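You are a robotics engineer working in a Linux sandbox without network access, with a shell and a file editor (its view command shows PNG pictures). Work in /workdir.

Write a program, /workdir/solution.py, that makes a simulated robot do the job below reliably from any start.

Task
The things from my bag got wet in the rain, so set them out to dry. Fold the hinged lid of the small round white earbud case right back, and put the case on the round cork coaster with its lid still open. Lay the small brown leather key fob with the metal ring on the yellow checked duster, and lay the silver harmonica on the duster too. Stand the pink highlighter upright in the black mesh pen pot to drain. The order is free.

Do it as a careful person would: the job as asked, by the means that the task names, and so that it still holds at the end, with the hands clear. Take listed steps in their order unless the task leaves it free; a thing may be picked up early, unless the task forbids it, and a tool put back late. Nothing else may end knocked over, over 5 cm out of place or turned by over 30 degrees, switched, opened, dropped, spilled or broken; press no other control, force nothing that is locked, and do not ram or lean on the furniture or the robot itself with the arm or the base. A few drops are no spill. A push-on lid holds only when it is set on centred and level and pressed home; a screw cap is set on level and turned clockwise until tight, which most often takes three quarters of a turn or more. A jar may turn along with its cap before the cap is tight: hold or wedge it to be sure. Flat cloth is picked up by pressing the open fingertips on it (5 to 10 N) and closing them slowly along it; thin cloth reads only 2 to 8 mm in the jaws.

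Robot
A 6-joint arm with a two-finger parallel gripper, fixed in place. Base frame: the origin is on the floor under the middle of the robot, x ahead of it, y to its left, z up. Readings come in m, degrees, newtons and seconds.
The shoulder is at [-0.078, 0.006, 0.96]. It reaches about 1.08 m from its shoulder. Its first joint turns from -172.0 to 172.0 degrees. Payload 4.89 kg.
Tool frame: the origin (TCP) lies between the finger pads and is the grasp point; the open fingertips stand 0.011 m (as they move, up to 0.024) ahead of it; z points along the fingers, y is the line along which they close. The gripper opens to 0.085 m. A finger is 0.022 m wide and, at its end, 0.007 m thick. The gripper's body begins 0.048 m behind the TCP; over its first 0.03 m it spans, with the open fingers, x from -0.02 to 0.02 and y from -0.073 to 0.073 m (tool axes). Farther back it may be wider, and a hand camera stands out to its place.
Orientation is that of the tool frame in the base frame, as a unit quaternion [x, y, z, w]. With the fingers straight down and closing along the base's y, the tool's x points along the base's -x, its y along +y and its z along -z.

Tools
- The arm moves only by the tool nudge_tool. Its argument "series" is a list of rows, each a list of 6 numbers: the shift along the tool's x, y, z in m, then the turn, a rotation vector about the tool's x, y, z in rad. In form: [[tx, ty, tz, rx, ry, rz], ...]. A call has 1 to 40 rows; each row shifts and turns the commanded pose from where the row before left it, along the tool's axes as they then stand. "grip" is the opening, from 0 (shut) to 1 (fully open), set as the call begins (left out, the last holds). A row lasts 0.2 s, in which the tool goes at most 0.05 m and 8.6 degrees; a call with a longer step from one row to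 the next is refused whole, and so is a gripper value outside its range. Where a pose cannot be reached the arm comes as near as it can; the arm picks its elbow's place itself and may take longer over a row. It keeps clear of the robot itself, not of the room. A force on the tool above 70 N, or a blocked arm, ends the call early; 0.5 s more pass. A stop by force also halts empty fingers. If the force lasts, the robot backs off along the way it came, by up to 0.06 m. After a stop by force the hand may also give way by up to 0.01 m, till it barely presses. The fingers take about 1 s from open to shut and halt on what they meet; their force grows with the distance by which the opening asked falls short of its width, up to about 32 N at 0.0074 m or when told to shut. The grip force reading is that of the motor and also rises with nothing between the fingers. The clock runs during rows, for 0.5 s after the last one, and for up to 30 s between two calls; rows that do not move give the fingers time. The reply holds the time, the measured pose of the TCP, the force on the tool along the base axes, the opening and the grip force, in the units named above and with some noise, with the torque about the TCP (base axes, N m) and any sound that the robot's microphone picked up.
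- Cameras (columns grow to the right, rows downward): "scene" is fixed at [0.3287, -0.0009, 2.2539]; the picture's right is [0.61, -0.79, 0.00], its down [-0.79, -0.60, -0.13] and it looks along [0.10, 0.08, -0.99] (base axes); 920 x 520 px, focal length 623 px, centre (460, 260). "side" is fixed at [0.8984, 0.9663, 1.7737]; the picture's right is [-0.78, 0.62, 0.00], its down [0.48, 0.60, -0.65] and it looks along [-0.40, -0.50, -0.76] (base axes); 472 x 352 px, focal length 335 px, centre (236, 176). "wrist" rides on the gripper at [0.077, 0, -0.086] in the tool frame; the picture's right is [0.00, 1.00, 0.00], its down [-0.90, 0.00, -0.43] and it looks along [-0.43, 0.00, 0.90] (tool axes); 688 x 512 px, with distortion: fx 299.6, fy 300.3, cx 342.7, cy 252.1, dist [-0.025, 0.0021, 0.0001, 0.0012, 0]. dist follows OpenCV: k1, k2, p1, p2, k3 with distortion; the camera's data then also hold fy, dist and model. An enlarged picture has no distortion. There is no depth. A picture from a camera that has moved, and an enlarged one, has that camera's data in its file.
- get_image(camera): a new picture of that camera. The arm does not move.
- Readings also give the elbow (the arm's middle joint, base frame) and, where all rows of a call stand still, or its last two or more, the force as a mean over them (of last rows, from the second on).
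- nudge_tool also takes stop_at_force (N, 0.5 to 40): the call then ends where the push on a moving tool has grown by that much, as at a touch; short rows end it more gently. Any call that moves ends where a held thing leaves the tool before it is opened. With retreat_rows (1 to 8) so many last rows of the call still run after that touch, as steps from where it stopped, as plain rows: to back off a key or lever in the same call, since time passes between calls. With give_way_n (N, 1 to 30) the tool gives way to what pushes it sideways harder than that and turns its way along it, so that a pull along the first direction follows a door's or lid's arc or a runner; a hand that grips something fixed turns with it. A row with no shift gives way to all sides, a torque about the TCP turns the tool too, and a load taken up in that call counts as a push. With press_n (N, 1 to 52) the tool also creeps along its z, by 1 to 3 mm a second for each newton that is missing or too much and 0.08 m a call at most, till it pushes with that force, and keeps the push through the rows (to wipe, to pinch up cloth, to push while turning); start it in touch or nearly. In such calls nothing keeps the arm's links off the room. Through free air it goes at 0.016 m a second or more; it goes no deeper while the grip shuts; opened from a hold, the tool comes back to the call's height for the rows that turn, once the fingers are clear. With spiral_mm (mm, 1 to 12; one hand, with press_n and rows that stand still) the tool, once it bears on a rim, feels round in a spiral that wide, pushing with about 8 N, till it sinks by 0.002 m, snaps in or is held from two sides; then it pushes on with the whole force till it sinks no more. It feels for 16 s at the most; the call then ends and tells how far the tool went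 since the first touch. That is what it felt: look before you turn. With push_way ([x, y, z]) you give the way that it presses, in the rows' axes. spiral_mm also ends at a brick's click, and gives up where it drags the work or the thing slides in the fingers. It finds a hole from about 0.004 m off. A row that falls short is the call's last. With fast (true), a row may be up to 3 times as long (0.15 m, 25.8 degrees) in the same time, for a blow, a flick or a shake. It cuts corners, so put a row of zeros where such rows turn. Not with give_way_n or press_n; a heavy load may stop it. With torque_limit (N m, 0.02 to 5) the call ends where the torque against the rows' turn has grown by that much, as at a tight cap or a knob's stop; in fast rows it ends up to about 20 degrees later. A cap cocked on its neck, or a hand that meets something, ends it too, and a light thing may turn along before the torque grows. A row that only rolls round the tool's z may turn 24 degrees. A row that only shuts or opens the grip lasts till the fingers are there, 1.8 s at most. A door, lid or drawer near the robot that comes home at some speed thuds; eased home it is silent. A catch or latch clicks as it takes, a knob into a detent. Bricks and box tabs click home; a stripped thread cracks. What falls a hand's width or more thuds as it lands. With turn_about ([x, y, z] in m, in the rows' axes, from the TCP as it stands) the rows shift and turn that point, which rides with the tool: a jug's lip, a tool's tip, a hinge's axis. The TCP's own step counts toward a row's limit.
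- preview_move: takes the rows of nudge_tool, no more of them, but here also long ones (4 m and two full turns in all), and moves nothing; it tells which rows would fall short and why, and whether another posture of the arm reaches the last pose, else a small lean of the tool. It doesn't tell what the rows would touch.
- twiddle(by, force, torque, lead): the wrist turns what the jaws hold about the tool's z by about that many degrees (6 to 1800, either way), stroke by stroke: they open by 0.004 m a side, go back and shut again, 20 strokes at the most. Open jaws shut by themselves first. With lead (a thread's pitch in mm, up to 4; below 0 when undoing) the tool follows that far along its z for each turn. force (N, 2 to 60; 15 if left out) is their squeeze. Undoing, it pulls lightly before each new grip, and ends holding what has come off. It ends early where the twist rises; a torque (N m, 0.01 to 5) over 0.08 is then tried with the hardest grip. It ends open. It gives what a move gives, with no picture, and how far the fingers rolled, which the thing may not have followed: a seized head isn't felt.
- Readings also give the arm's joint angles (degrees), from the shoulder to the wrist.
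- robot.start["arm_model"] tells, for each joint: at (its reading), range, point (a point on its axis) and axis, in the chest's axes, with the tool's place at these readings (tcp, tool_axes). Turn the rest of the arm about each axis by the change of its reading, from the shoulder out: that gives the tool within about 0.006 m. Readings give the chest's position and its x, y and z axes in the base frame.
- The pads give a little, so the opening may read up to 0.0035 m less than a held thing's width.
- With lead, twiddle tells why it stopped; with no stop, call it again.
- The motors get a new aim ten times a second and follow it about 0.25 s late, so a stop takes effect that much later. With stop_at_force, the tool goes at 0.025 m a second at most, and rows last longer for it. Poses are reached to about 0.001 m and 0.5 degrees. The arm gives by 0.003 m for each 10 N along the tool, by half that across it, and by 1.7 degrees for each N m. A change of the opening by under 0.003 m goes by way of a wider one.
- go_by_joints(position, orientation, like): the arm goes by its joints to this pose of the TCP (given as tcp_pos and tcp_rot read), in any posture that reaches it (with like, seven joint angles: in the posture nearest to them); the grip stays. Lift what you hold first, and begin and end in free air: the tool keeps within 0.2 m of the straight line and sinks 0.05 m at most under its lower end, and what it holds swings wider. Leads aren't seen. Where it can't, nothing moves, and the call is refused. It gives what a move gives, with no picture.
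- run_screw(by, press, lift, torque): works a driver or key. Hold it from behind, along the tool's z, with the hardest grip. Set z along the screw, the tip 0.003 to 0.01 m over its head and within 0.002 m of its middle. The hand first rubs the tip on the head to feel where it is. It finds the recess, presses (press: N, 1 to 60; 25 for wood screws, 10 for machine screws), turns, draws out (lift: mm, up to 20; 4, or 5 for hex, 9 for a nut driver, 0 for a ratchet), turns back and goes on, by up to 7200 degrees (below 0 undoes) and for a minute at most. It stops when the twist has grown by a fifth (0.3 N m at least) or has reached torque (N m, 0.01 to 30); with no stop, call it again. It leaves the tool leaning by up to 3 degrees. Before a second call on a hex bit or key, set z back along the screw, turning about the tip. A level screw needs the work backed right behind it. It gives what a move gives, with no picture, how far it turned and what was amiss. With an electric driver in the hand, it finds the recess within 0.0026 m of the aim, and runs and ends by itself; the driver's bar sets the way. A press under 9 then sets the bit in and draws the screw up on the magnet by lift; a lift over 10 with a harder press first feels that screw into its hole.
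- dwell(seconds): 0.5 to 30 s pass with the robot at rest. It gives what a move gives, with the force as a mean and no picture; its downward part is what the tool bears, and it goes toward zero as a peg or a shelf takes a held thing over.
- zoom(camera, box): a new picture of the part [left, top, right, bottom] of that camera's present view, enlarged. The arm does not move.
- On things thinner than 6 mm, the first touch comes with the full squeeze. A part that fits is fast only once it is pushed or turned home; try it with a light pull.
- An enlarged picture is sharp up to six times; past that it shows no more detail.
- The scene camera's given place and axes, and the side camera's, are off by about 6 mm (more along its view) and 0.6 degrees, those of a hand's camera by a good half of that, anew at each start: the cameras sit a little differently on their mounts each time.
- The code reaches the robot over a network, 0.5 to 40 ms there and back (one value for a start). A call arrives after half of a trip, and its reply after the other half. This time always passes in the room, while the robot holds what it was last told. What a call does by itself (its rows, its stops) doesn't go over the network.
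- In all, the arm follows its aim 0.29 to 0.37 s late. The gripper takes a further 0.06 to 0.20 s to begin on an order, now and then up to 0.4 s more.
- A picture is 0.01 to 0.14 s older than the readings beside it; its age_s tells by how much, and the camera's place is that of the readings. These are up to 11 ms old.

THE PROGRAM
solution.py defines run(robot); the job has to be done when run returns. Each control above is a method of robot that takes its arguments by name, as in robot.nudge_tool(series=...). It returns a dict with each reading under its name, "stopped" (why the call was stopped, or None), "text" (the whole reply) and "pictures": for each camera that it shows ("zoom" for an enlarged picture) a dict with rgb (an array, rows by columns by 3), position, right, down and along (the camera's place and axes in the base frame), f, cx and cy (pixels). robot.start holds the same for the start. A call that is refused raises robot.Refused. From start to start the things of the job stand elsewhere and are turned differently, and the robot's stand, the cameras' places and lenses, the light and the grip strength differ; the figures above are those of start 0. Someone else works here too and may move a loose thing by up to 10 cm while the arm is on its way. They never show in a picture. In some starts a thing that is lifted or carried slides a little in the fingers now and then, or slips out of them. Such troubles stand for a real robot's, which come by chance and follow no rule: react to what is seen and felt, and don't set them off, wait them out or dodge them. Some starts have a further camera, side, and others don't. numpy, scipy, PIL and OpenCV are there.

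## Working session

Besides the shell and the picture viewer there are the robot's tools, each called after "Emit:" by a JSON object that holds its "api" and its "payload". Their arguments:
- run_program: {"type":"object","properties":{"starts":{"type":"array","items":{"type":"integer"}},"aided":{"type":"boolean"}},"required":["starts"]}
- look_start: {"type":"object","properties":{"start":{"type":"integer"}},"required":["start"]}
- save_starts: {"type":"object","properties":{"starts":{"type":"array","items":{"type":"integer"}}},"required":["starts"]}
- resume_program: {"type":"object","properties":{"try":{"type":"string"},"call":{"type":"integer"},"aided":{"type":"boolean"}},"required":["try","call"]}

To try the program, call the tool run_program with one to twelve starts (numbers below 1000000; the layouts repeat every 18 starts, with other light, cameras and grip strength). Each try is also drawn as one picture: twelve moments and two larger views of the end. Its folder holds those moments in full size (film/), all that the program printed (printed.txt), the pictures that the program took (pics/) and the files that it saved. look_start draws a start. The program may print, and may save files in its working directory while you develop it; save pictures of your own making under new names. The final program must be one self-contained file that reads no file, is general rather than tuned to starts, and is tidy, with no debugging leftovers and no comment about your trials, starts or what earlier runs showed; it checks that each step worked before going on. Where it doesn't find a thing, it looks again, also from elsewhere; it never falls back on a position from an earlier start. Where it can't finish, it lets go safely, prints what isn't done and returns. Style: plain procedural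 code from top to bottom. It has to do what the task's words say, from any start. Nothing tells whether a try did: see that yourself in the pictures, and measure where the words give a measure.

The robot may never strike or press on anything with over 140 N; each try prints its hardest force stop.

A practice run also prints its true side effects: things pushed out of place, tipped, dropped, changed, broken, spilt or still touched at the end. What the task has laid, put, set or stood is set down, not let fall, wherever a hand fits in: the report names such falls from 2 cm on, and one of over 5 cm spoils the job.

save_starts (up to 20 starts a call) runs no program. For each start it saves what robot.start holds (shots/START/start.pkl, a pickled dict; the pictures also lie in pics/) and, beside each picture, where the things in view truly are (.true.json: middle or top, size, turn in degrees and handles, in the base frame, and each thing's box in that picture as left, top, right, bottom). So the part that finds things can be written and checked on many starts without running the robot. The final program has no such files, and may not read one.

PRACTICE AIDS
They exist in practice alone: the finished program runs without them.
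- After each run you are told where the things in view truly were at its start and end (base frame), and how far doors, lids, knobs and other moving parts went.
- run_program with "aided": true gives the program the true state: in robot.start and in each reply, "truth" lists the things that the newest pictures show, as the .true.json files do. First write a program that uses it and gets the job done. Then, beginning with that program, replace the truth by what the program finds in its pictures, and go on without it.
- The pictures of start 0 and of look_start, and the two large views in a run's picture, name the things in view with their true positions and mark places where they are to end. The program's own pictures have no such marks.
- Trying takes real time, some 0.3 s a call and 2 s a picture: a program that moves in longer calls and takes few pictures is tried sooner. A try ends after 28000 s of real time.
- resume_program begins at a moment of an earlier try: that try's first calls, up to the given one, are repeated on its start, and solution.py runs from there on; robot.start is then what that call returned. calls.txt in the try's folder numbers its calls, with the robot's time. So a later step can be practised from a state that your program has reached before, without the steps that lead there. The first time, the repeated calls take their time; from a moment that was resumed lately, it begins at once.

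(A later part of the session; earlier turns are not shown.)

View /tmp/s1.png

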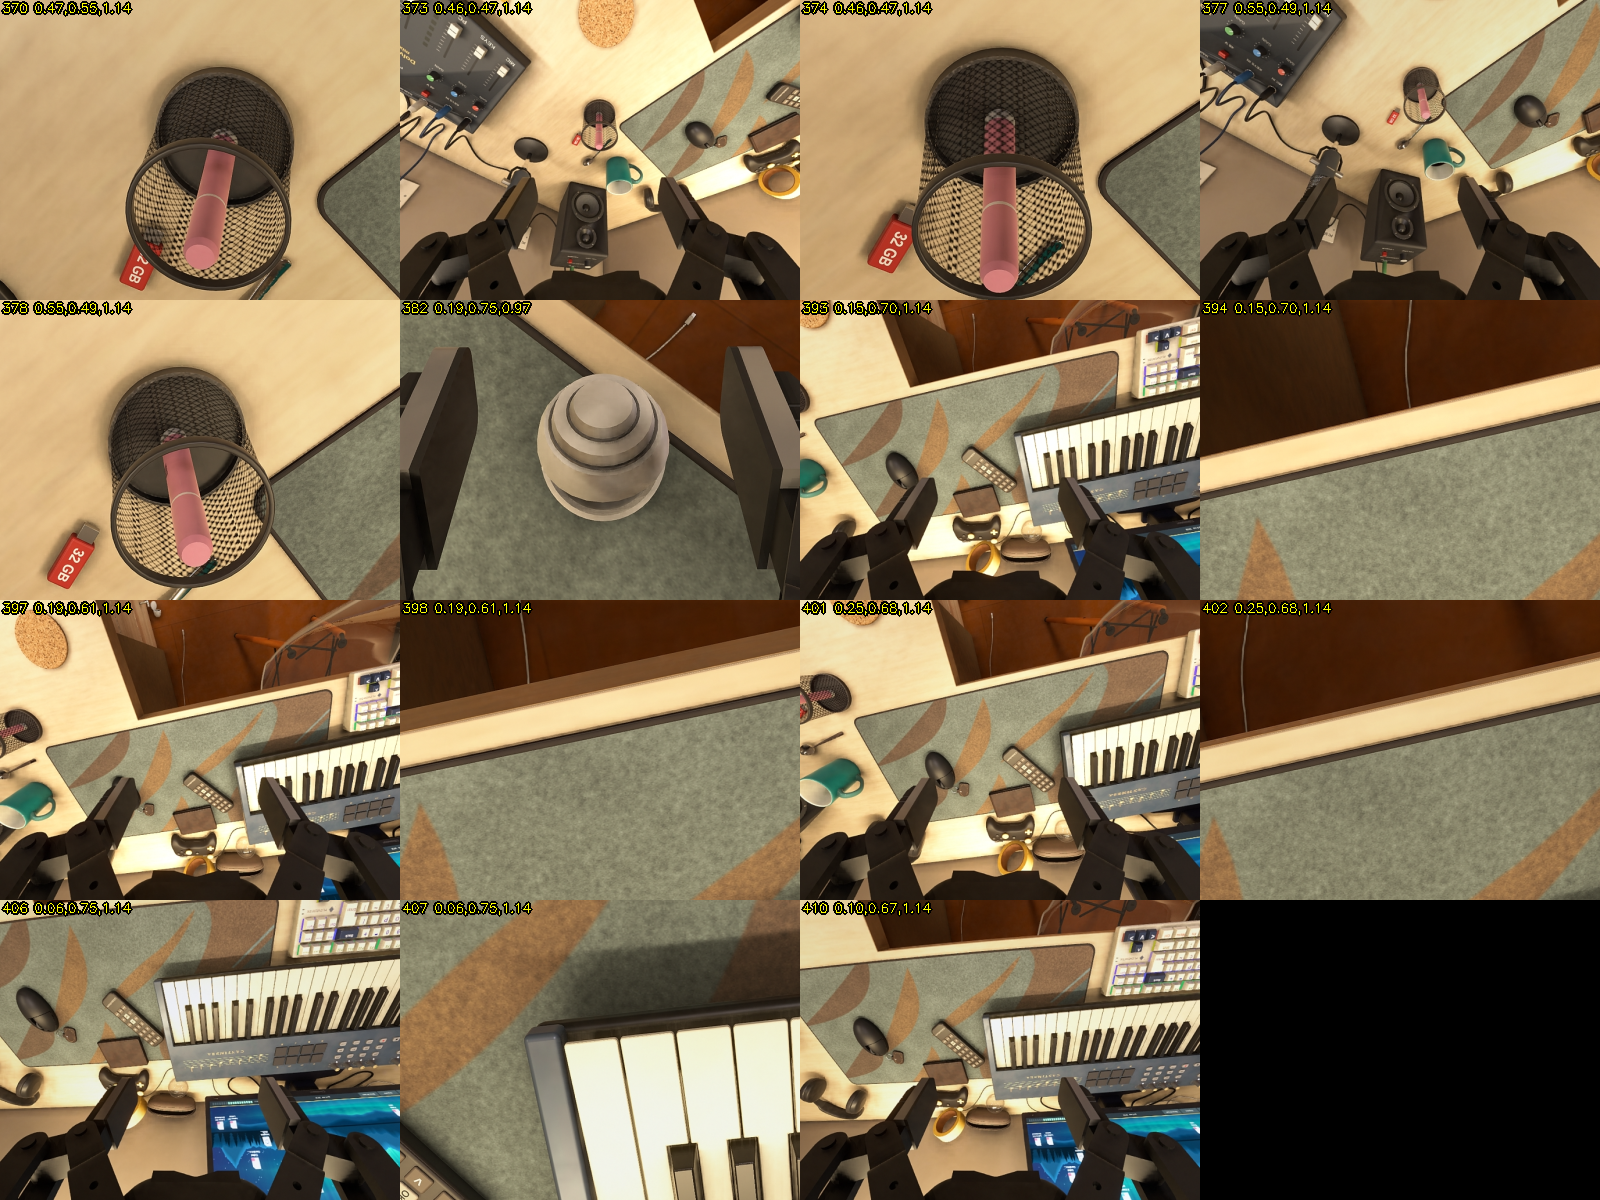

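View /tmp/s2.png

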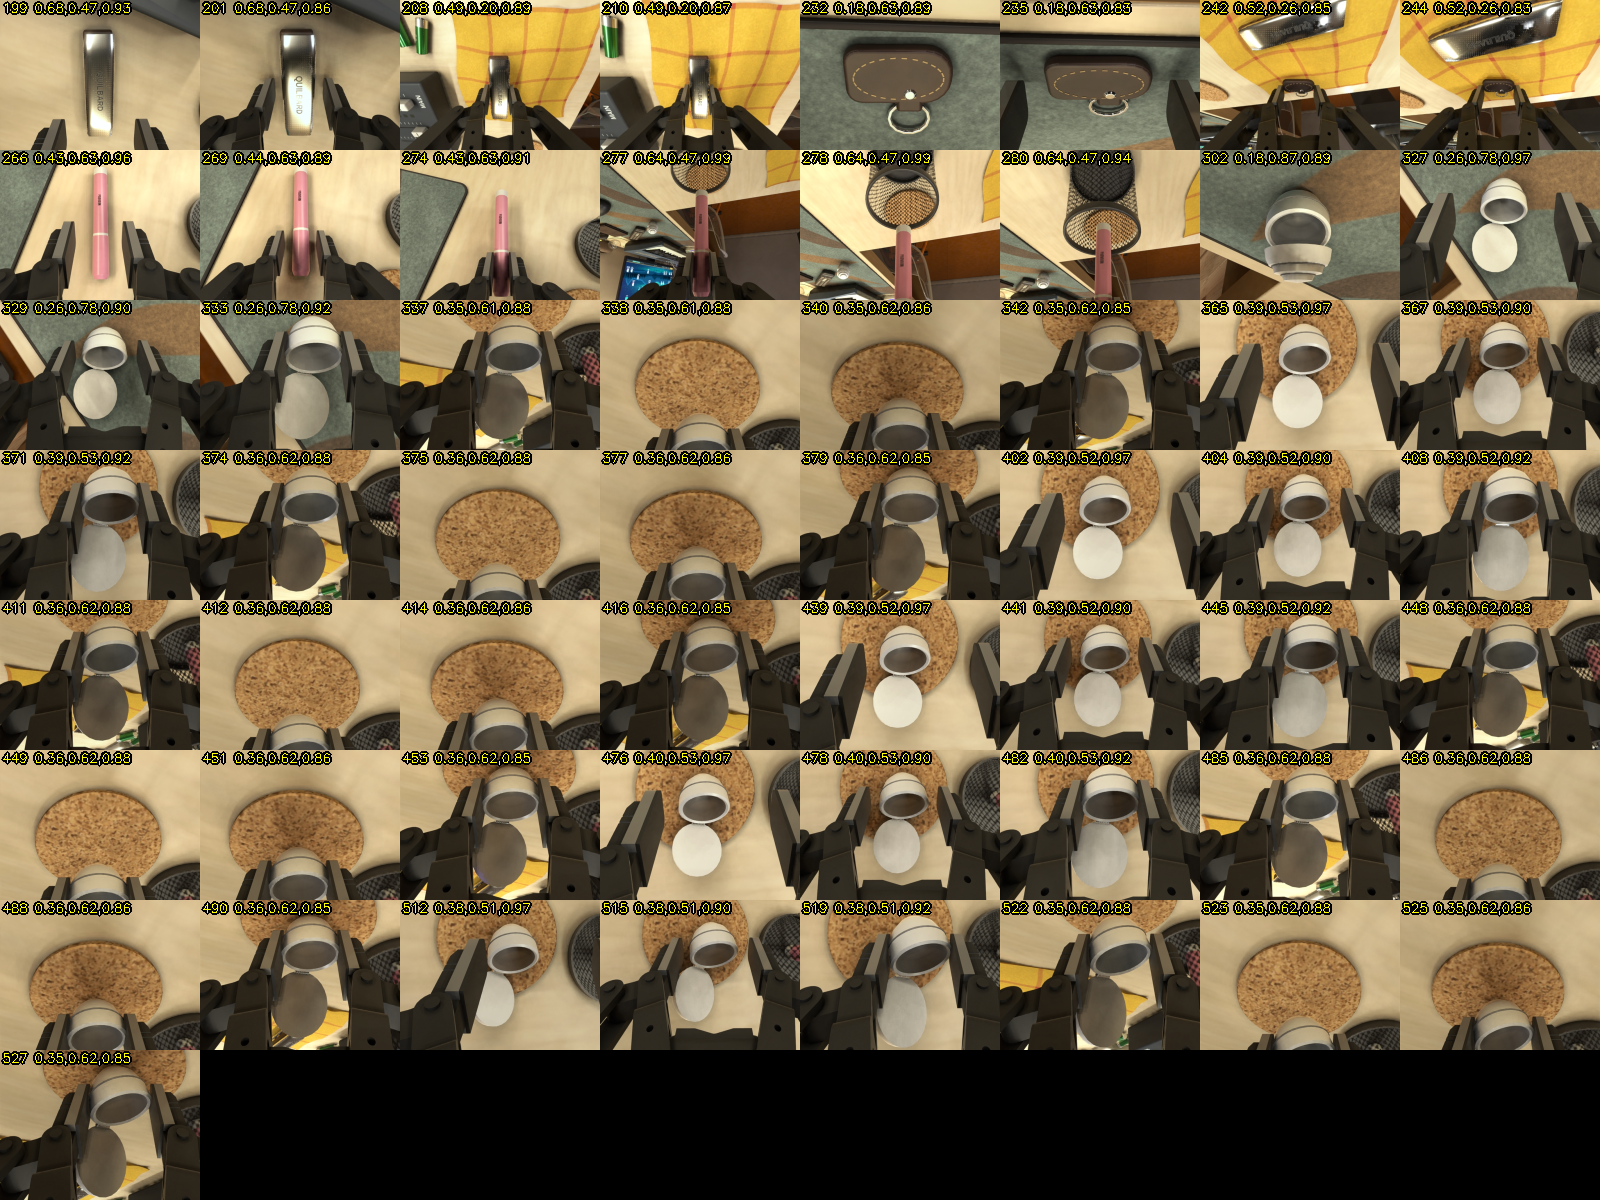

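```bash
cd /workdir/dev && cat p0_head.py p1_shapes.py p3_fit.py
```

```text
"""Set the wet things out to dry.

The hand camera surveys the desk, calibrates itself and builds a height map.
Each thing is found by its colour and outline and measured by fitting an edge
model to enlarged pictures.  Grasps, paths and set-downs are chosen for reach
and clearance.  Every step is checked, and repeated where it did not work.

Lengths are in metres and angles in degrees; a pose is a 4 x 4 matrix.
"""
import contextlib
import functools
import itertools
from types import SimpleNamespace

import cv2
import numpy as np
from scipy import fft, ndimage
from scipy.optimize import least_squares
from scipy.spatial import ConvexHull, cKDTree
from scipy.spatial.transform import Rotation

CASE, FOB, HARMONICA, PEN = "earbud case", "key fob", "harmonica", "highlighter"
COASTER, DUSTER, POT = "coaster", "duster", "pen pot"
X, Y, Z = np.eye(3)

world = SimpleNamespace()


# ---------------------------------------------------------------- geometry

def shift(offset):
    pose = np.eye(4)
    pose[:3, 3] = offset
    return pose


def turn(axis, angle, about=(0, 0, 0)):
    """The pose that turns by `angle` round `axis` through the point `about`."""
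    pose = np.eye(4)
    pose[:3, :3] = cv2.Rodrigues(np.radians(angle) * np.asarray(axis, float))[0]
    pose[:3, 3] = about - pose[:3, :3] @ about
    return pose


def moved(pose, points):
    return points @ pose[:3, :3].T + pose[:3, 3]


def placed_at(pose, point):
    return shift(point - pose[:3, 3]) @ pose


def unit(vectors):
    return vectors / (np.linalg.norm(vectors, axis=-1, keepdims=True) + 1e-12)


def heading(vector):
    return np.degrees(np.arctan2(vector[1], vector[0]))


def lean(vector):
    """The angle between a unit vector and straight up."""
    return np.degrees(np.arccos(np.clip(vector[2], -1, 1)))


def wrapped(angle):
    return (angle + 180) % 360 - 180


def twist(a, b):
    """The rotation vector (rad) from pose a to pose b, in the axes of a."""
    return Rotation.from_matrix(a[:3, :3].T @ b[:3, :3]).as_rotvec()


def gap(a, b):
    """The distance and the angle between two poses."""
    return np.linalg.norm(a[:3, 3] - b[:3, 3]), np.degrees(np.linalg.norm(twist(a, b)))


# ---------------------------------------------------------------- the shapes of the things

def ring(radius, z, count=36):
    angles = np.linspace(0, 2 * np.pi, count + 1)
    return np.c_[radius * np.cos(angles), radius * np.sin(angles), np.full(count + 1, z)]


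def lathe(*profile):
    return np.vstack([ring(radius, z, 24)[:-1] for radius, z in profile])


def corners(x, y, z):
    return np.array(list(itertools.product((-x, x), (-y, y), (-z, z))))


def spaced(line, step):
    """Evenly spaced points of a polyline, each with its direction."""
    run = np.r_[0, np.cumsum(np.linalg.norm(np.diff(line, axis=0), axis=1))]
    at = np.arange(step / 2, run[-1], step)
    index = np.searchsorted(run, at) - 1
    way = unit(line[index + 1] - line[index])
    return np.c_[line[index] + way * (at - run[index])[:, None], way]


def part(solids, lines, pose=np.eye(4)):
    """A rigid part, given in mm: convex solids, and lines that show on them."""
    solids = [moved(pose, solid / 1000) for solid in solids]
    faces = [np.unique(ConvexHull(solid).equations.round(6), axis=0) for solid in solids]
    marks = [spaced(moved(pose, np.array(line) / 1000), 0.002) for line in lines]
    return SimpleNamespace(solids=solids, faces=faces, marks=np.vstack(marks + [np.zeros((0, 6))]))


def leather():
    """The fob's tag: a slab with two tight and two wide corners."""
    return np.vstack([lathe((radius, -2.5), (radius, 2.5)) + (x, side * (13.3 - radius), 0)
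                      for radius, x in ((7, -15.7), (11.5, 11.2)) for side in (-1, 1)])


# The case has its origin under its foot, x to the front, and the lid as a second part.
HINGE = np.array([-0.019, 0, 0.027])
WAIST = np.array([0, 0, 0.021])
HEEL, TOE = -0.009 * X, 0.009 * X
LID_CATCH, LID_OPEN = 6, 105
SHAPES = {
    CASE: [part([lathe((9, 0), (14, 4.5), (17.3, 10), (19, 16), (19, 27)), corners(1.1, 5.3, 1.1) + HINGE * 1000],
                [ring(19, 27), ring(16, 27), ring(19, 17.6)]),
           part([lathe((19, 27), (18.5, 32), (17.3, 35.8)), lathe((15.2, 35.8), (13.7, 40.5)),
                 lathe((10, 40.5), (8.3, 44.4))],
                [ring(19, 27), ring(17.3, 35.8), ring(15.1, 36.3), ring(13.7, 40.5),
                 ring(9.9, 41), ring(8.3, 44.4)])],
    FOB: [part([leather()],
               [ring(1, 3) * (19.1, 10.4, 1), ring(8.3, 0) + (4.8, -27.3, 0),
                ring(10.3, 0) + (4.8, -27.3, 0),
                [(-0.7, -13, 2), (-0.7, -19, 2), (10.3, -19, 2), (10.3, -13, 2)]])],
    HARMONICA: [part([np.vstack([corners(51, 12.8, 3.5), corners(45, 12.8, 7.5), corners(44, 9, 10.3)])], [])],
    PEN: [part([lathe((7.75, -61), (7.75, 19)), lathe((8.1, 17), (8.35, 19.7), (8.35, 57), (6.9, 61))],
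               [ring(7.8, -52.5), ring(8.1, 17), ring(8.35, 19.7)], turn(Y, 90))],
    COASTER: [part([lathe((50, 0), (50, 6))], [])],
    POT: [part([], [ring(40.4, 96.5), ring(37, 96.5), ring(38.5, 4)])],
}


def parts_of(name, lid):
    """The parts of a thing, each with its pose in the thing's own frame."""
    return list(zip(SHAPES[name], (np.eye(4), turn(-Y, lid, HINGE))))


def body_points(name, lid=0):
    return np.vstack([moved(pose, np.vstack(piece.solids + [piece.marks[:, :3]]))
                      for piece, pose in parts_of(name, lid)])


def middle_of(name, pose):
    return moved(pose, WAIST * (name == CASE))


def visible_edges(name, pose, lid, eye):
    """The edge points that an eye sees, their directions and the number of their part."""
    pieces = [(piece, pose @ local) for piece, local in parts_of(name, lid)]
    rows = []
    for number, (piece, place) in enumerate(pieces):
        own_eye = moved(np.linalg.inv(place), eye)
        ahead = unit(-own_eye)
        across = unit(np.cross(ahead, (0.53, 0.84, 0.11)))
        axes = np.c_[across, np.cross(ahead, across), ahead]
        edges = [piece.marks]
        for solid in piece.solids:
            seen = (solid - own_eye) @ axes
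            outline = cv2.convexHull(np.float32(seen[:, :2] / seen[:, 2:]), returnPoints=False).ravel()
            edges.append(spaced(solid[np.r_[outline, outline[0]]], 0.002))
        edges = np.vstack(edges)
        rows.append(np.c_[moved(place, edges[:, :3]), edges[:, 3:] @ place[:3, :3].T,
                          np.full(len(edges), number)])
    rows = np.vstack(rows)
    for piece, place in pieces:
        back = np.linalg.inv(place)
        for faces in piece.faces:
            near = moved(back, rows[:, :3]) @ faces[:, :3].T + faces[:, 3] + 0.0004
            slope = moved(back, eye) @ faces[:, :3].T + faces[:, 3] - near
            crossing = -near / (slope + 1e-12)
            enters = np.where(slope < 0, crossing, 0).max(1)
            leaves = np.where(slope >= 0, crossing, 1).min(1)
            rows = rows[enters >= leaves]
    return rows[:, :3], rows[:, 3:6], rows[:, 6]


# ---------------------------------------------------------------- the shape of the hand

FULL_OPENING = 0.085
CAMERA = np.array([0.077, 0, -0.086])
POINTING_DOWN = turn(X, 180)


def fingertip(opening):
    """How far the fingertips stand ahead of the TCP; they swing forward as they close."""
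    return np.sqrt(0.0575 ** 2 - (opening / 2 - 0.0055) ** 2) - 0.033


def block(front, back):
    """The corners of a block between two sections, each (x from, x to, y from, y to, z)."""
    return np.array([(x, y, face[4]) for face in (front, back) for x in face[:2] for y in face[2:4]])


def finger_blocks(opening):
    tip, half = fingertip(opening), opening / 2
    sections = [(-0.011, 0.011, half, half + 0.0075, tip),
                (-0.011, 0.011, half, half + 0.014, tip - 0.034),
                (-0.02, 0.02, half + 0.001, half + 0.031, tip - 0.05),
                (-0.02, 0.02, 0.008, 0.073, -0.072)]
    finger = [block(front, back) for front, back in zip(sections, sections[1:])]
    return finger + [piece * (1, -1, 1) for piece in finger]


def skin(piece, step):
    """Points on the surface of a block."""
    piece = piece.reshape(2, 2, 2, 3)
    counts = [int(np.abs(np.diff(piece, axis=axis)).max() / step) + 2 for axis in range(3)]
    at = np.array(list(itertools.product(*[np.linspace(0, 1, count) for count in counts])))
    at = at[((at == 0) | (at == 1)).any(1)]
    share = np.stack([1 - at, at], -1)
    return np.einsum("ni,nj,nk,ijkd->nd", share[:, 0], share[:, 1], share[:, 2], piece)


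@functools.cache
def hand_points(opening):
    palm = block((-0.038, 0.038, -0.045, 0.045, -0.068), (-0.043, 0.043, -0.045, 0.045, -0.2))
    camera = block((0.04, 0.103, -0.025, 0.025, -0.073), (0.04, 0.113, -0.025, 0.025, -0.125))
    return np.vstack([skin(piece, 0.008) for piece in finger_blocks(opening)]
                     + [skin(palm, 0.014), skin(camera, 0.012)])


# ---------------------------------------------------------------- measuring a thing

# What a fit may change: x, y, z, the turns about them, and the lid.
ON_DESK, UNTURNED, ANYHOW = (1, 1, 0, 0, 0, 1, 1), (1, 1, 0, 0, 0, 0, 0), (1,) * 7
HELD_FAST, PIVOTED = (1, 1, 1, 0, 0, 1, 0), (1, 1, 1, 0, 1, 1, 0)
# From how far (mm) the pictures' edges pull on a model, round by round.
NARROW = (1, 0.7, 0.5, 0.4)
WIDE = (2, 1.5, *NARROW, 0.4)


@functools.cache
def resting_poses(name, fallen=False):
    """The ways in which a thing may rest on the level z = 0: (poses at all headings, lid's angle, doubt)."""
    if name == CASE and fallen:
        kinds = [(turn(-Y, tilt), lid, 0.03) for tilt, lid in ((50, LID_OPEN), (58, LID_OPEN), (64, 80))]
        kinds += [(turn(-Y, 75) @ turn(Z, side), lid, 0.03) for side in np.arange(22.5, 360, 45) for lid in (8, 30)]
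    elif name == CASE:
        kinds = [(np.eye(4), lid, 0) for lid in (10, 30, 55, 80, LID_OPEN)]
    else:
        kinds = [(turn(X, roll), 0, 0.06 * (roll > 0)) for roll in {FOB: (0, 180), HARMONICA: (0, 90)}.get(name, (0,))]
    yaws = {CASE: range(0, 360, 10), FOB: range(0, 360, 6), HARMONICA: range(0, 180, 3),
            PEN: range(0, 360, 3)}.get(name, (0,))
    ways = []
    for attitude, lid, doubt in kinds:
        lowest = moved(attitude, body_points(name, lid))[:, 2].min() * (name != POT)
        rest = shift(-np.r_[middle_of(name, attitude)[:2], lowest]) @ attitude
        ways.append(([turn(Z, yaw) @ rest for yaw in yaws], lid, doubt))
    return ways


def rarity(ways):
    """Weights for edges, by their flat directions, such that short ends count as much as long sides."""
    doubled = (unit(ways) @ (1, 1j)) ** 2
    weights = 1 / (1.1 + (doubled * np.conj(doubled.mean())).real)
    return weights / weights.sum()


def edge_stencil(name, pose, lid, eye, centre, count, step):
    """The spectrum of a thing's edges as an eye sees them on a level grid round `centre`."""
    points, ways, _ = visible_edges(name, pose, lid, eye)
    both = np.stack([points, points + ways * 1e-4]) - eye
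    flat = (eye + both * (centre[2] - eye[2]) / both[..., 2:] - centre)[..., :2] / step
    way = unit(flat[1] - flat[0])
    cell = np.round(flat[0]).astype(int) % count
    stencil = np.zeros((count, count), np.complex64)
    np.add.at(stencil, (cell[:, 1], cell[:, 0]), -(way @ (1, 1j)) ** 2 * rarity(way))
    return np.conj(fft.fft2(stencil))


def rough_fits(name, views, spot, ways, reach):
    """The best few of the resting poses, each moved to where it matches within `reach` of a spot."""
    count, step = (160, 0.001) if name in (CASE, FOB) else (192, 0.0013)
    centre = spot + Z * LOOKS[name].level
    fine = level_grid(centre - (X + Y) * step / 4, 2 * count, step / 2)
    spectra = []
    for view in views:
        rgb, shown = sample(view, fine)
        field = edge_field(rgb, 1, 0.03) * ndimage.binary_erosion(shown, iterations=3)
        spectra.append(fft.fft2(blurred(field, 2).reshape(count, 2, count, 2).mean((1, 3))))
    offsets = level_grid(np.zeros(3), count, step)
    within = np.linalg.norm(offsets, axis=2) <= reach
    best = []
    for rests, lid, doubt in ways:
        fits = []
        for pose in shift(spot) @ rests:
            match = fft.ifft2(sum(spectrum * edge_stencil(name, pose, lid, view.eye, centre, count, step)
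                                  for view, spectrum in zip(views, spectra))).real[within]
            fits.append((match.max(), shift(offsets[within][match.argmax()]) @ pose, lid, doubt))
        for _ in range(2 if name == CASE else 3):
            if fits:
                best.append(max(fits, key=lambda fit: fit[0]))
                fits = [fit for fit in fits if gap(fit[1], best[-1][1])[1] > 25]
    return [fit[1:] for fit in sorted(best, key=lambda fit: -fit[0])[:12]]


def edge_profiles(view, points, ways, offsets):
    """How strongly a picture shows each edge at offsets across it, and the way across."""
    if not hasattr(view, "edges"):
        field = edge_field(view.rgb, 1, 0.025)
        view.edges = np.dstack([field.real, field.imag])
    across = unit(np.cross(ways, points - view.eye))
    way = unit(pixels(view, points + ways * 1e-3) - pixels(view, points))
    wanted = -(way[:, 0] + 1j * way[:, 1]) ** 2
    spots = pixels(view, points[:, None] + across[:, None] * offsets[:, None])
    field = cv2.remap(view.edges, spots, None, cv2.INTER_LINEAR)
    field = field[..., 0] + 1j * field[..., 1]
    agreement = np.maximum((field * np.conj(wanted)[:, None]).real, 0) / (np.abs(field) + 1e-6)
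    shown = cv2.remap(view.clear, spots, None, cv2.INTER_NEAREST).all(1)
    return np.abs(field) * agreement ** 3, across, shown


def refined(name, views, pose, lid, free, widths=WIDE):
    """Pull a thing's edge model on to the pictures' edges, ever more narrowly.

    The fit tells what share of the edges was found (score), and what length (matched).
    """
    arm = 0.03
    for width in np.array(widths) / 1000:
        offsets = np.linspace(-3, 3, 31) * width
        profiles, levers, lengths = [], [], []
        for view in views:
            points, ways, on_lid = visible_edges(name, pose, lid, view.eye)
            profile, across, shown = edge_profiles(view, points, ways, offsets)
            swing = np.cross(points - moved(pose, HINGE), across) @ -pose[:3, 1] * on_lid
            profiles.append(profile[shown])
            levers.append(np.c_[across, np.cross(points - pose[:3, 3], across) / arm, swing / arm][shown])
            lengths.append(np.linalg.norm(np.cross(ways, unit(points - view.eye)), axis=1)[shown])
        profiles, levers = np.vstack(profiles), np.vstack(levers) * free
        if len(levers) < 25:
            return SimpleNamespace(pose=pose, lid=lid, score=0.0, matched=0.0)
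        change = np.zeros(7)
        for _ in range(8):
            pull = profiles ** 3 * np.exp(-0.5 * ((offsets - (levers @ change)[:, None]) / width) ** 2)
            weight = pull.max(1) / (pull.max(1) + 0.03)
            aim = pull @ offsets / (pull.sum(1) + 1e-9)
            change = np.linalg.solve(levers.T * weight @ levers + 0.05 * np.eye(7), levers.T @ (weight * aim))
        pose = shift(change[:3]) @ turn(change[3:6] / arm, np.degrees(1), pose[:3, 3]) @ pose
        lid = np.clip(lid + np.degrees(change[6] / arm), 0, LID_OPEN + 3)
    found = (profiles * (np.abs(offsets - (levers @ change)[:, None]) < 0.0006)).max(1)
    return SimpleNamespace(pose=pose, lid=lid, score=found @ rarity(levers[:, :2]),
                           matched=found @ np.concatenate(lengths))
```

```bash
cd /workdir/dev && ls -d ../runs/01[5-9]* ../runs/02*; cat mkx.py; cat x13.py; grep -l "V *==\|V in" x*.py; python3 -c "import mujoco" 
```

```text
../runs/015_start40
../runs/016_start40
../runs/017_start42
../runs/017_start43
../runs/017_start44
../runs/017_start45
../runs/017_start46
../runs/017_start47
../runs/018_start40
../runs/019_start42
../runs/020_start47
../runs/021_start43
../runs/021_start44
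../runs/021_start48
../runs/021_start49
../runs/021_start50
../runs/021_start51
../runs/021_start53
../runs/021_start57
../runs/022_start40
../runs/023_start40
../runs/024_start40
../runs/025_start40
../runs/026_start40
../runs/027_start40
../runs/028_start43
../runs/029_start43
import sys,glob,pickle,base64,zlib,numpy as np
run,exp=sys.argv[1:3]
w=pickle.load(open(glob.glob(f'/workdir/runs/{run}*/data.pkl')[0],'rb'))['world']
w={k:w[k] for k in 'mount desk wood arm chest base camera camera_tcp heights solid things last_place'.split()}
import lib; lib.load_run(run); w['wood']=lib.world.wood
w['camera'].rgb=None; w['heights']=np.float32(np.round(w['heights']*1000)/1000)
src=''.join(open(f).read() for f in sorted(glob.glob('/workdir/dev/p[0-9]_*.py')))
src+='''
import base64,zlib
def begin(robot):
    vars(world).update(pickle.loads(zlib.decompress(base64.b64decode(%r))))
    take_readings(robot.dwell(seconds=.5)); world.aim, world.steady = world.tcp, 3
    world.overview=[]; world.failed_grasps=[]; world.held, world.handled, world.measured = None, set(), set(); world.undone={}
'''%base64.b64encode(zlib.compress(pickle.dumps(w)))+open(exp).read()+'\n_run=exp\n'
open('/workdir/solution.py','w').write(src); compile(src,'s','exec'); print(len(src))
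def exp(robot):
    global SQUEEZE
    begin(robot)
    def tr(tag):
        r=robot.get_image(camera="wrist"); t=_T[CASE]; P=_true(CASE); l=_T[CASE+' lid']
        log('X',tag,'t',t['tilt'],t['centre'],'l',l['now'],'w',world.width,_T[COASTER]['centre'])
        world.things[CASE]=SimpleNamespace(pose=P,lid=l['now']); return world.things[CASE]
    c=tr('now')
    for SQUEEZE in (.012,.005,.012,.005,.012,.005,.012,.008,.008):
        if lean(c.pose[:3,2])>10:
            locate(robot,CASE); world.measured.clear(); pick_up(robot,CASE); carry_to_goal(robot); c=tr('stood')
        c.pose[2,3]=.7564; yaw=heading(c.pose[:3,0])
        if c.lid>1:
            number=best_swing(surroundings(CASE,COASTER),c.pose,0)[1]; T=lid_swings(c.pose,0)[number][1][0]
            P=[c.pose@turn(-Y,a,HINGE)@np.linalg.inv(c.pose)@shift(.001*Z)@T for a in np.linspace(c.lid,-2,8)]
            travel(robot,shift(.045*Z)@P[0],grip=.054/.085); lower_to(robot,P[0]); set_opening(robot,.042,1); set_opening(robot,.033,3)
            follow(robot,P[1:],pause=1); let_go(robot); c=tr('shut'); c.pose[2,3]=.7564
            if c.lid>1 or lean(c.pose[:3,2])>10: continue
        c.pose[2,3]+=np.random.uniform(-.0007,.0007)
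        if not lid_can_be_swung(True):
            pick_up(robot,CASE); carry_to_goal(robot); c=tr('turned'); c.pose[2,3]=.7564
        swing_lid(robot); c=tr('RESULT %g'%SQUEEZE)
```

```bash
cd /workdir/dev && ls -la x*.py; sed -n '/^def exp/,$p' ../runs/018_start40/solution.py | cut -c1-260; grep " X " ../runs/018_start40/log.txt | cut -c1-170 | head -70
```

```text
-rw-r--r-- 1 agent agent 1528 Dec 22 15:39 x1.py
-rw-r--r-- 1 agent agent 1494 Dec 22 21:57 x10.py
-rw-r--r-- 1 agent agent 1888 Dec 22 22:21 x11.py
-rw-r--r-- 1 agent agent 1202 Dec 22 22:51 x12.py
-rw-r--r-- 1 agent agent 1383 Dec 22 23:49 x13.py
-rw-r--r-- 1 agent agent 2313 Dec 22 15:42 x2.py
-rw-r--r-- 1 agent agent 1886 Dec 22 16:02 x3.py
-rw-r--r-- 1 agent agent 1863 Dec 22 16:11 x4.py
-rw-r--r-- 1 agent agent 1791 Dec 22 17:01 x5.py
-rw-r--r-- 1 agent agent 2127 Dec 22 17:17 x6.py
-rw-r--r-- 1 agent agent 2297 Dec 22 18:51 x7.py
-rw-r--r-- 1 agent agent  379 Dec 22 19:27 x8.py
-rw-r--r-- 1 agent agent 1613 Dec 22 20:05 x9.py
def exp(robot):
    begin(robot); room=surroundings(CASE,COASTER) ; home=shift([.351,.460,.756])@turn(Z,-90); rng=np.random.default_rng(5)
    def tr(tag):
        r=robot.get_image(camera="wrist"); t=_T[CASE]; P=_true(CASE); l=_T[CASE+' lid']
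        d=np.subtract(l['pivot'],t['centre']); pitch=np.degrees(np.arctan2(d[2],np.hypot(*d[:2]))-np.arctan2(13.5,19))
        log(tag,'t',t['tilt'],'p %.1f r %.1f'%(pitch,np.degrees(l['axis'][2])),'z %.1f'%(t['centre'][2]*1000-769.5),'l',l['now'],'w',world.width,'g',r.get('finger_force'),'f',r.get('wrist_force'))
        world.things[CASE]=SimpleNamespace(pose=P,lid=l['now']); return world.things[CASE]
    def go(T): follow(robot,[shift(.05*Z)@T,T],step=.025,pause=1,grip=.056/.085)
    c=tr('now'); c.pose[2,3]=.756; poses=lid_swings(c.pose,c.lid)[0][1]
    go(poses[0]); set_opening(robot,.042,1); set_opening(robot,.033,3); follow(robot,[shift(-.02*k/20*Y)@p for k,p in enumerate(poses)],pause=1); tr('swung'); set_opening(robot,.056,5)
    c=tr('now')
    for k in range(44):
        var=k%4
        if lean(c.pose[:3,2])<20:
            set_opening(robot,0,3); follow(robot,[shift(.003*Z)@c.pose@turn(-Y,14,HEEL)@np.linalg.inv(c.pose)@world.aim]); set_opening(robot,.056,6); c=tr('tip')
        rise(robot,.05)
        T=shift(rng.uniform(-.0012,.0012,3))@grasps(CASE)[0][1]
        go(T); set_opening(robot,.044,1)
        set_opening(robot,0,3); hd=as_held(CASE,world.tcp)
        e=rng.uniform(-1.5,1.5,2)*(.5,1)
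        T=home@turn(X,e[0])@turn(Y,e[1])@np.linalg.inv(hd.pose); follow(robot,[shift(.015*Z)@world.aim,shift(.015*Z)@T,shift(.006*Z)@T]); t=lower_to(robot,shift(-.008*Z)@T,3)
        w=world.width
        if w<.03: return
        if var==0: press_down(robot,12); press_down(robot,2)
        elif var==1:
            press_down(robot,4); set_opening(robot,w-.0005,3); press_down(robot,5); press_down(robot,1)
        elif var==2:
            set_opening(robot,w,3); follow(robot,[shift(-.003*Z)@world.aim],step=.0006,pause=1); press_down(robot,1)
        else:
            set_opening(robot,w+.0005,3); follow(robot,[shift(-.002*Z)@world.aim],step=.0006,pause=1)
        tr('V%d %.1f %.1f'%(var,*e))
        set_opening(robot,w+.005,4); set_opening(robot,.054,4); c=tr('F%d'%var); world.aim=placed_at(world.aim,world.tcp[:3,3])

_run=exp
```

```bash
cd /workdir/dev && grep -E " (V|F)[0-9]" ../runs/018_start40/log.txt | cut -c1-150 | head -40; for s in 64 69 70 71 72 50; do echo == $s; grep -E "grasp earbud|inhand down.*lid|fit earbud.*score" ../runs/032_start$s/log.txt | cut -c1-210 | grep -B2 -A1 "inhand down" | grep -v "^--" | sed 's/around.*ERR/ERR/'; done
```

```text
#18 495s V0 -0.3 -1.3 t 1 p -1.0 r 0.0 z 0.5 l 105 w 0.0367 g None f None
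#21 498s F0 t 0 p -1.0 r 0.0 z 0.5 l 105 w 0.0549 g None f None
#36 522s V1 -0.7 1.5 t 49 p -47.9 r -8.6 z 1.5 l 105 w 0.0365 g None f None
#39 526s F1 t 49 p -48.0 r -8.6 z 2.5 l 105 w 0.0546 g None f None
#49 543s V2 0.7 1.2 t 49 p -47.6 r 8.6 z 2.5 l 104.8 w 0.0369 g None f None
#52 546s F2 t 49 p -47.6 r 8.6 z 2.5 l 104.8 w 0.0543 g None f None
#61 561s V3 0.3 -1.3 t 0 p -1.0 r 0.0 z 0.5 l 104.8 w 0.0372 g None f None
#64 564s F3 t 0 p -1.0 r 0.0 z 0.5 l 104.8 w 0.0544 g None f None
#77 584s V0 -0.7 0.5 t 1 p -1.0 r 0.6 z 0.5 l 105 w 0.0369 g None f None
#80 588s F0 t 0 p -1.0 r 0.0 z 0.5 l 105 w 0.0536 g None f None
#95 612s V1 0.6 -1.4 t 53 p -45.2 r 24.6 z 1.5 l 105 w 0.0357 g None f None
#98 615s F1 t 53 p -45.2 r 24.6 z 1.5 l 105 w 0.0542 g None f None
#108 632s V2 -0.1 -0.9 t 0 p -1.1 r 0.0 z 0.5 l 105 w 0.0369 g None f None
#111 635s F2 t 0 p -1.1 r 0.0 z 0.5 l 105 w 0.0535 g None f None
#124 654s V3 -0.5 0.6 t 0 p -1.0 r 0.0 z 0.5 l 104.9 w 0.0368 g None f None
#127 658s F3 t 0 p -1.0 r 0.0 z 0.5 l 104.9 w 0.0541 g None f None
#140 678s V0 -0.3 0.9 t 0 p -1.0 r 0.0 z 0.5 l 105 w 0.0366 g None f None
#143 681s F0 t 0 p -1.0 r 0.0 z 0.5 l 105 w 0.0546 g None f None
#158 705s V1 -0.7 1.3 t 49 p -47.6 r 8.6 z 1.5 l 105 w 0.0365 g None f None
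#161 709s F1 t 49 p -47.6 r 8.6 z 2.5 l 105 w 0.0543 g None f None
#171 725s V2 0.7 -0.3 t 49 p -47.6 r -8.6 z 2.5 l 105 w 0.0367 g None f None
#174 729s F2 t 49 p -47.6 r -8.6 z 2.5 l 105 w 0.0541 g None f None
#183 743s V3 0.4 0.5 t 0 p -1.0 r 0.0 z 0.5 l 105 w 0.0375 g None f None
#186 747s F3 t 0 p -1.0 r 0.0 z 0.5 l 105 w 0.0536 g None f None
#199 767s V0 0.2 -1.2 t 0 p 1.0 r 0.0 z -0.5 l 105 w 0.0369 g None f None
#202 770s F0 t 0 p -1.0 r 0.0 z 0.5 l 105 w 0.0535 g None f None
#217 794s V1 0.4 -0.9 t 50 p -45.7 r -12.0 z 1.5 l 105 w 0.0369 g None f None
#220 798s F1 t 49 p -47.6 r -8.6 z 2.5 l 105 w 0.0536 g None f None
#230 814s V2 0.3 0.3 t 49 p -48.2 r 8.6 z 2.5 l 104.8 w 0.0368 g None f None
#233 818s F2 t 49 p -48.2 r 8.6 z 2.5 l 104.8 w 0.0534 g None f None
#242 832s V3 0.5 -1.0 t 0 p -1.1 r 0.0 z 0.5 l 104.7 w 0.0375 g None f None
#245 836s F3 t 0 p -1.1 r 0.0 z 0.5 l 104.7 w 0.0548 g None f None
#258 856s V0 0.1 -0.1 t 0 p 0.4 r 0.0 z 0.5 l 104.9 w 0.0367 g None f None
#261 859s F0 t 0 p -1.1 r 0.0 z 0.5 l 104.9 w 0.0546 g None f None
#276 883s V1 -0.7 -0.2 t 0 p 2.4 r 0.0 z -0.5 l 105 w 0.0361 g None f None
#279 887s F1 t 0 p 0.3 r 0.0 z 0.5 l 105 w 0.0541 g None f None
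#293 908s V2 -0.3 1.5 t 49 p -47.6 r 8.6 z 2.5 l 104.9 w 0.0376 g None f None
#296 912s F2 t 49 p -47.6 r 8.6 z 2.5 l 104.9 w 0.0544 g None f None
#305 926s V3 -0.1 -1.3 t 1 p -1.0 r 0.0 z 0.5 l 104.8 w 0.0385 g None f None
#308 930s F3 t 1 p -1.0 r 0.0 z 0.5 l 104.8 w 0.0542 g None f None
== 64
#339 510s fit earbud case [0.3323,0.7306,0.7608] 139.2 lean 50 lid 103.4 ERR [1.0,0.3,0.7] 0.3 tilt 49 lid 105.0
#341 515s fit earbud case [0.3323,0.73,0.7608] 139.4 lean 50 lid 107.8 ERR [1.0,-0.2,0.7] 0.6 tilt 49 lid 105.0
#356 541s inhand down 0.0364 ERR [-0.4,0.1,1.4] 1.4 tilt 0 lid 105.0
#372 557s fit earbud case [0.3567,0.423,0.7626] 113.6 lean 49 lid 103.7 ERR [1.3,0.3,-0.5] 0.1 tilt 49 lid 104.9
#375 588s fit earbud case [0.3568,0.4226,0.7626] 113.8 lean 49 lid 103.9 ERR [1.4,-0.1,-0.5] 0.2 tilt 49 lid 104.9
#377 592s fit earbud case [0.3566,0.4225,0.7626] 113.7 lean 49 lid 105.5 ERR [1.2,-0.2,-0.5] 0.2 tilt 49 lid 104.9
#392 618s inhand down 0.0352 ERR [-1.1,0.3,-0.7] 9.1 tilt 1 lid 105.0
#408 634s fit earbud case [0.3586,0.4164,0.7627] 119.5 lean 50 lid 103.7 ERR [1.1,0.4,0.4] -0.3 tilt 50 lid 105.0
#449 738s fit earbud case [0.3448,0.4181,0.7624] 157 lean 52 lid 98.74 ERR [0.8,0.1,-0.2] -0.5 tilt 52 lid 97.7
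#451 743s fit earbud case [0.3445,0.4177,0.7624] 157.2 lean 52 lid 96.87 ERR [0.5,-0.2,-0.2] -0.3 tilt 52 lid 97.7
#466 775s inhand down 0.0369 ERR [1.0,0.5,0.0] -1.8 tilt 1 lid 98.6
#482 790s fit earbud case [0.3332,0.4144,0.7568] -178.7 lean 0 lid 98.42 ERR [0.2,0.4,0.3] -0.7 tilt 0 lid 98.6
#508 851s fit earbud case [0.3421,0.4133,0.7622] -169.3 lean 49 lid 104.3 ERR [1.2,0.0,-1.0] 0.5 tilt 49 lid 105.0
#510 856s fit earbud case [0.3419,0.4131,0.7622] -169.3 lean 49 lid 104 ERR [1.0,-0.1,-1.0] 0.5 tilt 49 lid 105.0
#525 883s inhand down 0.0372 ERR [-0.5,0.9,-0.0] 1.2 tilt 1 lid 105.0
#541 898s fit earbud case [0.3567,0.4148,0.7629] -74.01 lean 50 lid 104 ERR [0.4,0.1,-0.5] -0.4 tilt 50 lid 105.0
#544 923s fit earbud case [0.3566,0.4144,0.7629] -74.07 lean 50 lid 103.8 ERR [0.3,-0.3,-0.5] -0.5 tilt 50 lid 105.0
#546 928s fit earbud case [0.3563,0.4143,0.7629] -74.14 lean 50 lid 105.8 ERR [0.0,-0.4,-0.5] -0.6 tilt 50 lid 105.0
#561 952s inhand down 0.0369 ERR [0.0,0.1,-0.8] -5.9 tilt 1 lid 105.0
#577 967s fit earbud case [0.3586,0.4079,0.7568] -68.59 lean 0 lid 104.6 ERR [0.6,-0.1,0.3] 0.4 tilt 0 lid 105.0
== 69
#404 594s fit earbud case [0.362,0.7432,0.7589] 9.458 lean 49 lid 104.5 ERR [0.9,0.6,-1.2] -0.1 tilt 49 lid 105.0
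#406 599s fit earbud case [0.3618,0.7431,0.7589] 9.463 lean 49 lid 105 ERR [0.7,0.5,-1.2] -0.1 tilt 49 lid 105.0
#421 626s inhand down 0.0359 ERR [0.6,0.4,-2.0] -3.8 tilt 1 lid 105.0
#437 642s fit earbud case [0.4267,0.6488,0.7619] -7.987 lean 49 lid 104 ERR [1.5,0.1,-1.2] 0.1 tilt 49 lid 105.0
#440 671s fit earbud case [0.4264,0.6489,0.7619] -8.186 lean 49 lid 105.2 ERR [1.2,0.2,-1.2] -0.1 tilt 49 lid 105.0
#442 676s fit earbud case [0.4264,0.6493,0.7619] -8.209 lean 49 lid 105.4 ERR [1.2,0.6,-1.2] -0.1 tilt 49 lid 105.0
#457 700s inhand down 0.0364 ERR [0.7,0.6,-1.6] -3.0 tilt 1 lid 105.0
#473 716s fit earbud case [0.4211,0.6501,0.7612] -13.57 lean 49 lid 104.6 ERR [1.3,-0.6,-1.9] -0.0 tilt 49 lid 105.0
#476 744s fit earbud case [0.4208,0.6505,0.7612] -13.65 lean 49 lid 105.7 ERR [1.0,-0.3,-1.9] -0.1 tilt 49 lid 105.0
#478 748s fit earbud case [0.4207,0.6508,0.7612] -13.46 lean 49 lid 103.1 ERR [0.9,-0.0,-1.9] 0.1 tilt 49 lid 105.0
#493 775s inhand down 0.0366 ERR [-0.3,0.8,-1.4] -1.0 tilt 1 lid 105.0
#509 790s fit earbud case [0.4234,0.6477,0.7618] -28.43 lean 49 lid 104 ERR [1.3,-0.0,-1.3] 0.1 tilt 49 lid 105.0
#512 818s fit earbud case [0.4234,0.648,0.7618] -28.59 lean 49 lid 104.6 ERR [1.4,0.3,-1.3] -0.1 tilt 49 lid 105.0
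#514 823s fit earbud case [0.4234,0.6478,0.7618] -28.67 lean 49 lid 105.3 ERR [1.3,0.1,-1.3] -0.1 tilt 49 lid 105.0
#529 848s inhand down 0.0368 ERR [0.0,0.7,-1.3] -1.7 tilt 1 lid 105.0
#545 863s fit earbud case [0.4237,0.6429,0.7564] -57.69 lean 0 lid 104.8 ERR [0.7,-0.1,-0.1] 0.3 tilt 0 lid 105.0
== 70
#420 682s fit earbud case [0.2108,0.7574,0.762] -158.8 lean 65 lid 72.59 ERR [-0.4,0.2,-0.3] 0.4 tilt 65 lid 72.8
#422 686s fit earbud case [0.2109,0.7573,0.762] -158.8 lean 65 lid 71.79 ERR [-0.3,0.0,-0.3] 0.4 tilt 65 lid 72.8
#437 720s inhand down 0.0368 ERR [0.2,0.6,-0.1] 1.3 tilt 0 lid 72.6
#453 737s fit earbud case [0.505,0.4403,0.756] 179.1 lean 0 lid 73.25 ERR [-1.0,0.3,-0.5] 0.1 tilt 0 lid 72.7
#479 801s fit earbud case [0.5193,0.4413,0.7629] 173.2 lean 49 lid 104.9 ERR [-0.7,0.1,-0.2] -0.2 tilt 49 lid 105.0
#481 805s fit earbud case [0.5189,0.4413,0.7629] 173.3 lean 49 lid 106.7 ERR [-1.1,0.2,-0.2] -0.1 tilt 49 lid 105.0
#496 830s inhand down 0.0366 ERR [-0.7,0.1,-1.0] 2.4 tilt 1 lid 105.0
#512 845s fit earbud case [0.529,0.4404,0.7621] -161.3 lean 50 lid 104.7 ERR [-0.7,-0.4,-0.2] 0.2 tilt 50 lid 105.0
#515 868s fit earbud case [0.529,0.4405,0.7621] -161.3 lean 50 lid 105.6 ERR [-0.7,-0.3,-0.2] 0.2 tilt 50 lid 105.0
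#517 873s fit earbud case [0.5291,0.4404,0.7621] -161.2 lean 50 lid 104.9 ERR [-0.6,-0.3,-0.2] 0.3 tilt 50 lid 105.0
#532 897s inhand down 0.0369 ERR [0.7,0.4,-1.2] 2.0 tilt 2 lid 105.0
#548 912s fit earbud case [0.527,0.4401,0.7628] -159.9 lean 51 lid 105.2 ERR [-1.2,-0.4,-0.5] -0.0 tilt 50 lid 105.0
#551 937s fit earbud case [0.5271,0.4399,0.7628] -159.9 lean 51 lid 104.5 ERR [-1.1,-0.7,-0.5] -0.1 tilt 50 lid 105.0
#553 942s fit earbud case [0.5272,0.4401,0.7628] -159.9 lean 51 lid 106.5 ERR [-1.0,-0.5,-0.5] 0.0 tilt 50 lid 105.0
#568 966s inhand down 0.0369 ERR [-0.2,-0.4,-0.9] 4.1 tilt 1 lid 105.0
#584 981s fit earbud case [0.5198,0.4388,0.756] -154.6 lean 0 lid 105 ERR [-0.2,-0.2,-0.5] 0.4 tilt 0 lid 105.0
== 71
#274 408s fit earbud case [0.362,0.6866,0.7535] -116.3 lean 0 lid 29.86 ERR [-1.0,-0.4,-0.0] 0.7 tilt 0 lid 29.6
#276 412s fit earbud case [0.362,0.6862,0.7535] -116.8 lean 0 lid 29.91 ERR [-1.0,-0.8,-0.0] 0.2 tilt 0 lid 29.6
#291 444s inhand down 0.0375 ERR [0.6,-0.3,-0.1] 0.2 tilt 0 lid 29.6
#307 460s fit earbud case [0.4592,0.4901,0.756] -45.04 lean 0 lid 30.34 ERR [-0.8,0.1,-0.5] -0.0 tilt 0 lid 29.6
#333 530s fit earbud case [0.4488,0.502,0.7619] -35.79 lean 49 lid 105.4 ERR [-1.3,0.1,-1.2] -0.3 tilt 49 lid 105.0
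#335 534s fit earbud case [0.4491,0.5021,0.7619] -35.69 lean 49 lid 104.9 ERR [-1.1,0.2,-1.2] -0.2 tilt 49 lid 105.0
#350 559s inhand down 0.037 ERR [-0.5,0.5,-0.9] 0.1 tilt 0 lid 105.0
#366 575s fit earbud case [0.444,0.5045,0.7621] -56.62 lean 50 lid 104.7 ERR [-1.0,0.0,-0.2] -0.1 tilt 50 lid 105.0
#369 606s fit earbud case [0.444,0.5045,0.7621] -56.62 lean 50 lid 105.1 ERR [-1.0,-0.0,-0.2] -0.1 tilt 50 lid 105.0
#371 610s fit earbud case [0.4442,0.5045,0.7621] -56.81 lean 50 lid 103.6 ERR [-0.8,0.0,-0.2] -0.3 tilt 50 lid 105.0
#386 635s inhand down 0.0367 ERR [-1.0,0.1,-0.6] -0.0 tilt 0 lid 105.0
#402 651s fit earbud case [0.4508,0.4997,0.756] -45.01 lean 0 lid 105 ERR [-1.2,-0.3,-0.5] -0.0 tilt 0 lid 105.0
== 72
#307 465s fit earbud case [0.313,0.9196,0.7515] 83.66 lean 0 lid 29.36 ERR [1.0,1.6,-2.0] -0.3 tilt 0 lid 29.6
#309 470s fit earbud case [0.313,0.9201,0.7515] 85.01 lean 0 lid 29.55 ERR [1.0,2.1,-2.0] 1.0 tilt 0 lid 29.6
#324 506s inhand down 0.0377 ERR [1.2,1.6,-2.2] 1.0 tilt 0 lid 29.2
#340 522s fit earbud case [0.357,0.5396,0.756] 59.04 lean 0 lid 30.07 ERR [1.0,-0.4,-0.5] 0.0 tilt 0 lid 29.2
#404 666s fit earbud case [0.3517,0.5445,0.7638] 128.1 lean 60 lid 74.66 ERR [-0.1,0.3,-0.3] 0.8 tilt 60 lid 76.2
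#406 671s fit earbud case [0.3519,0.5444,0.7638] 127.9 lean 60 lid 77.22 ERR [0.1,0.2,-0.3] 0.6 tilt 60 lid 76.2
#421 704s inhand down 0.0369 ERR [1.5,0.6,-0.5] 1.0 tilt 0 lid 77.0
#437 720s fit earbud case [0.3294,0.5213,0.7564] -166.5 lean 0 lid 77.03 ERR [1.4,0.3,-0.1] 0.5 tilt 0 lid 77.0
#463 787s fit earbud case [0.36,0.5286,0.7639] -149.2 lean 58 lid 104.5 ERR [0.2,-0.3,0.0] 0.3 tilt 58 lid 104.8
#465 792s fit earbud case [0.3602,0.5288,0.7639] -149.3 lean 58 lid 105.5 ERR [0.5,-0.1,0.0] 0.2 tilt 58 lid 104.8
#480 817s inhand down 0.0371 ERR [1.4,1.1,-0.0] 1.7 tilt 1 lid 105.0
#496 833s fit earbud case [0.3443,0.5212,0.7564] -137.2 lean 0 lid 104.7 ERR [1.3,0.2,-0.1] -0.2 tilt 0 lid 105.0
== 50
#275 421s fit earbud case [0.3033,0.8118,0.7517] 103.2 lean 0 lid 29.42 ERR [0.3,0.8,-1.8] 1.2 tilt 0 lid 29.6
#277 425s fit earbud case [0.3036,0.8122,0.7517] 102.5 lean 0 lid 30.69 ERR [0.6,1.2,-1.8] 0.5 tilt 0 lid 29.6
#292 462s inhand down 0.0378 ERR [-0.2,0.6,-0.9] 0.3 tilt 0 lid 29.6
#308 478s fit earbud case [0.4324,0.5567,0.7565] 90.17 lean 0 lid 30.2 ERR [0.4,-1.3,-0.0] 0.2 tilt 0 lid 29.5
#334 545s fit earbud case [0.4345,0.5357,0.7621] 86.98 lean 50 lid 104 ERR [0.4,-0.6,-1.2] -0.0 tilt 50 lid 105.0
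#336 550s fit earbud case [0.4347,0.5358,0.7621] 86.9 lean 50 lid 103.3 ERR [0.6,-0.5,-1.2] -0.1 tilt 50 lid 105.0
#351 575s inhand down 0.0378 ERR [1.3,-1.0,-0.4] 0.2 tilt 1 lid 105.0
#367 594s fit earbud case [0.4254,0.543,0.7565] 135.2 lean 0 lid 105 ERR [0.4,-1.0,-0.0] 0.2 tilt 0 lid 105.0
```

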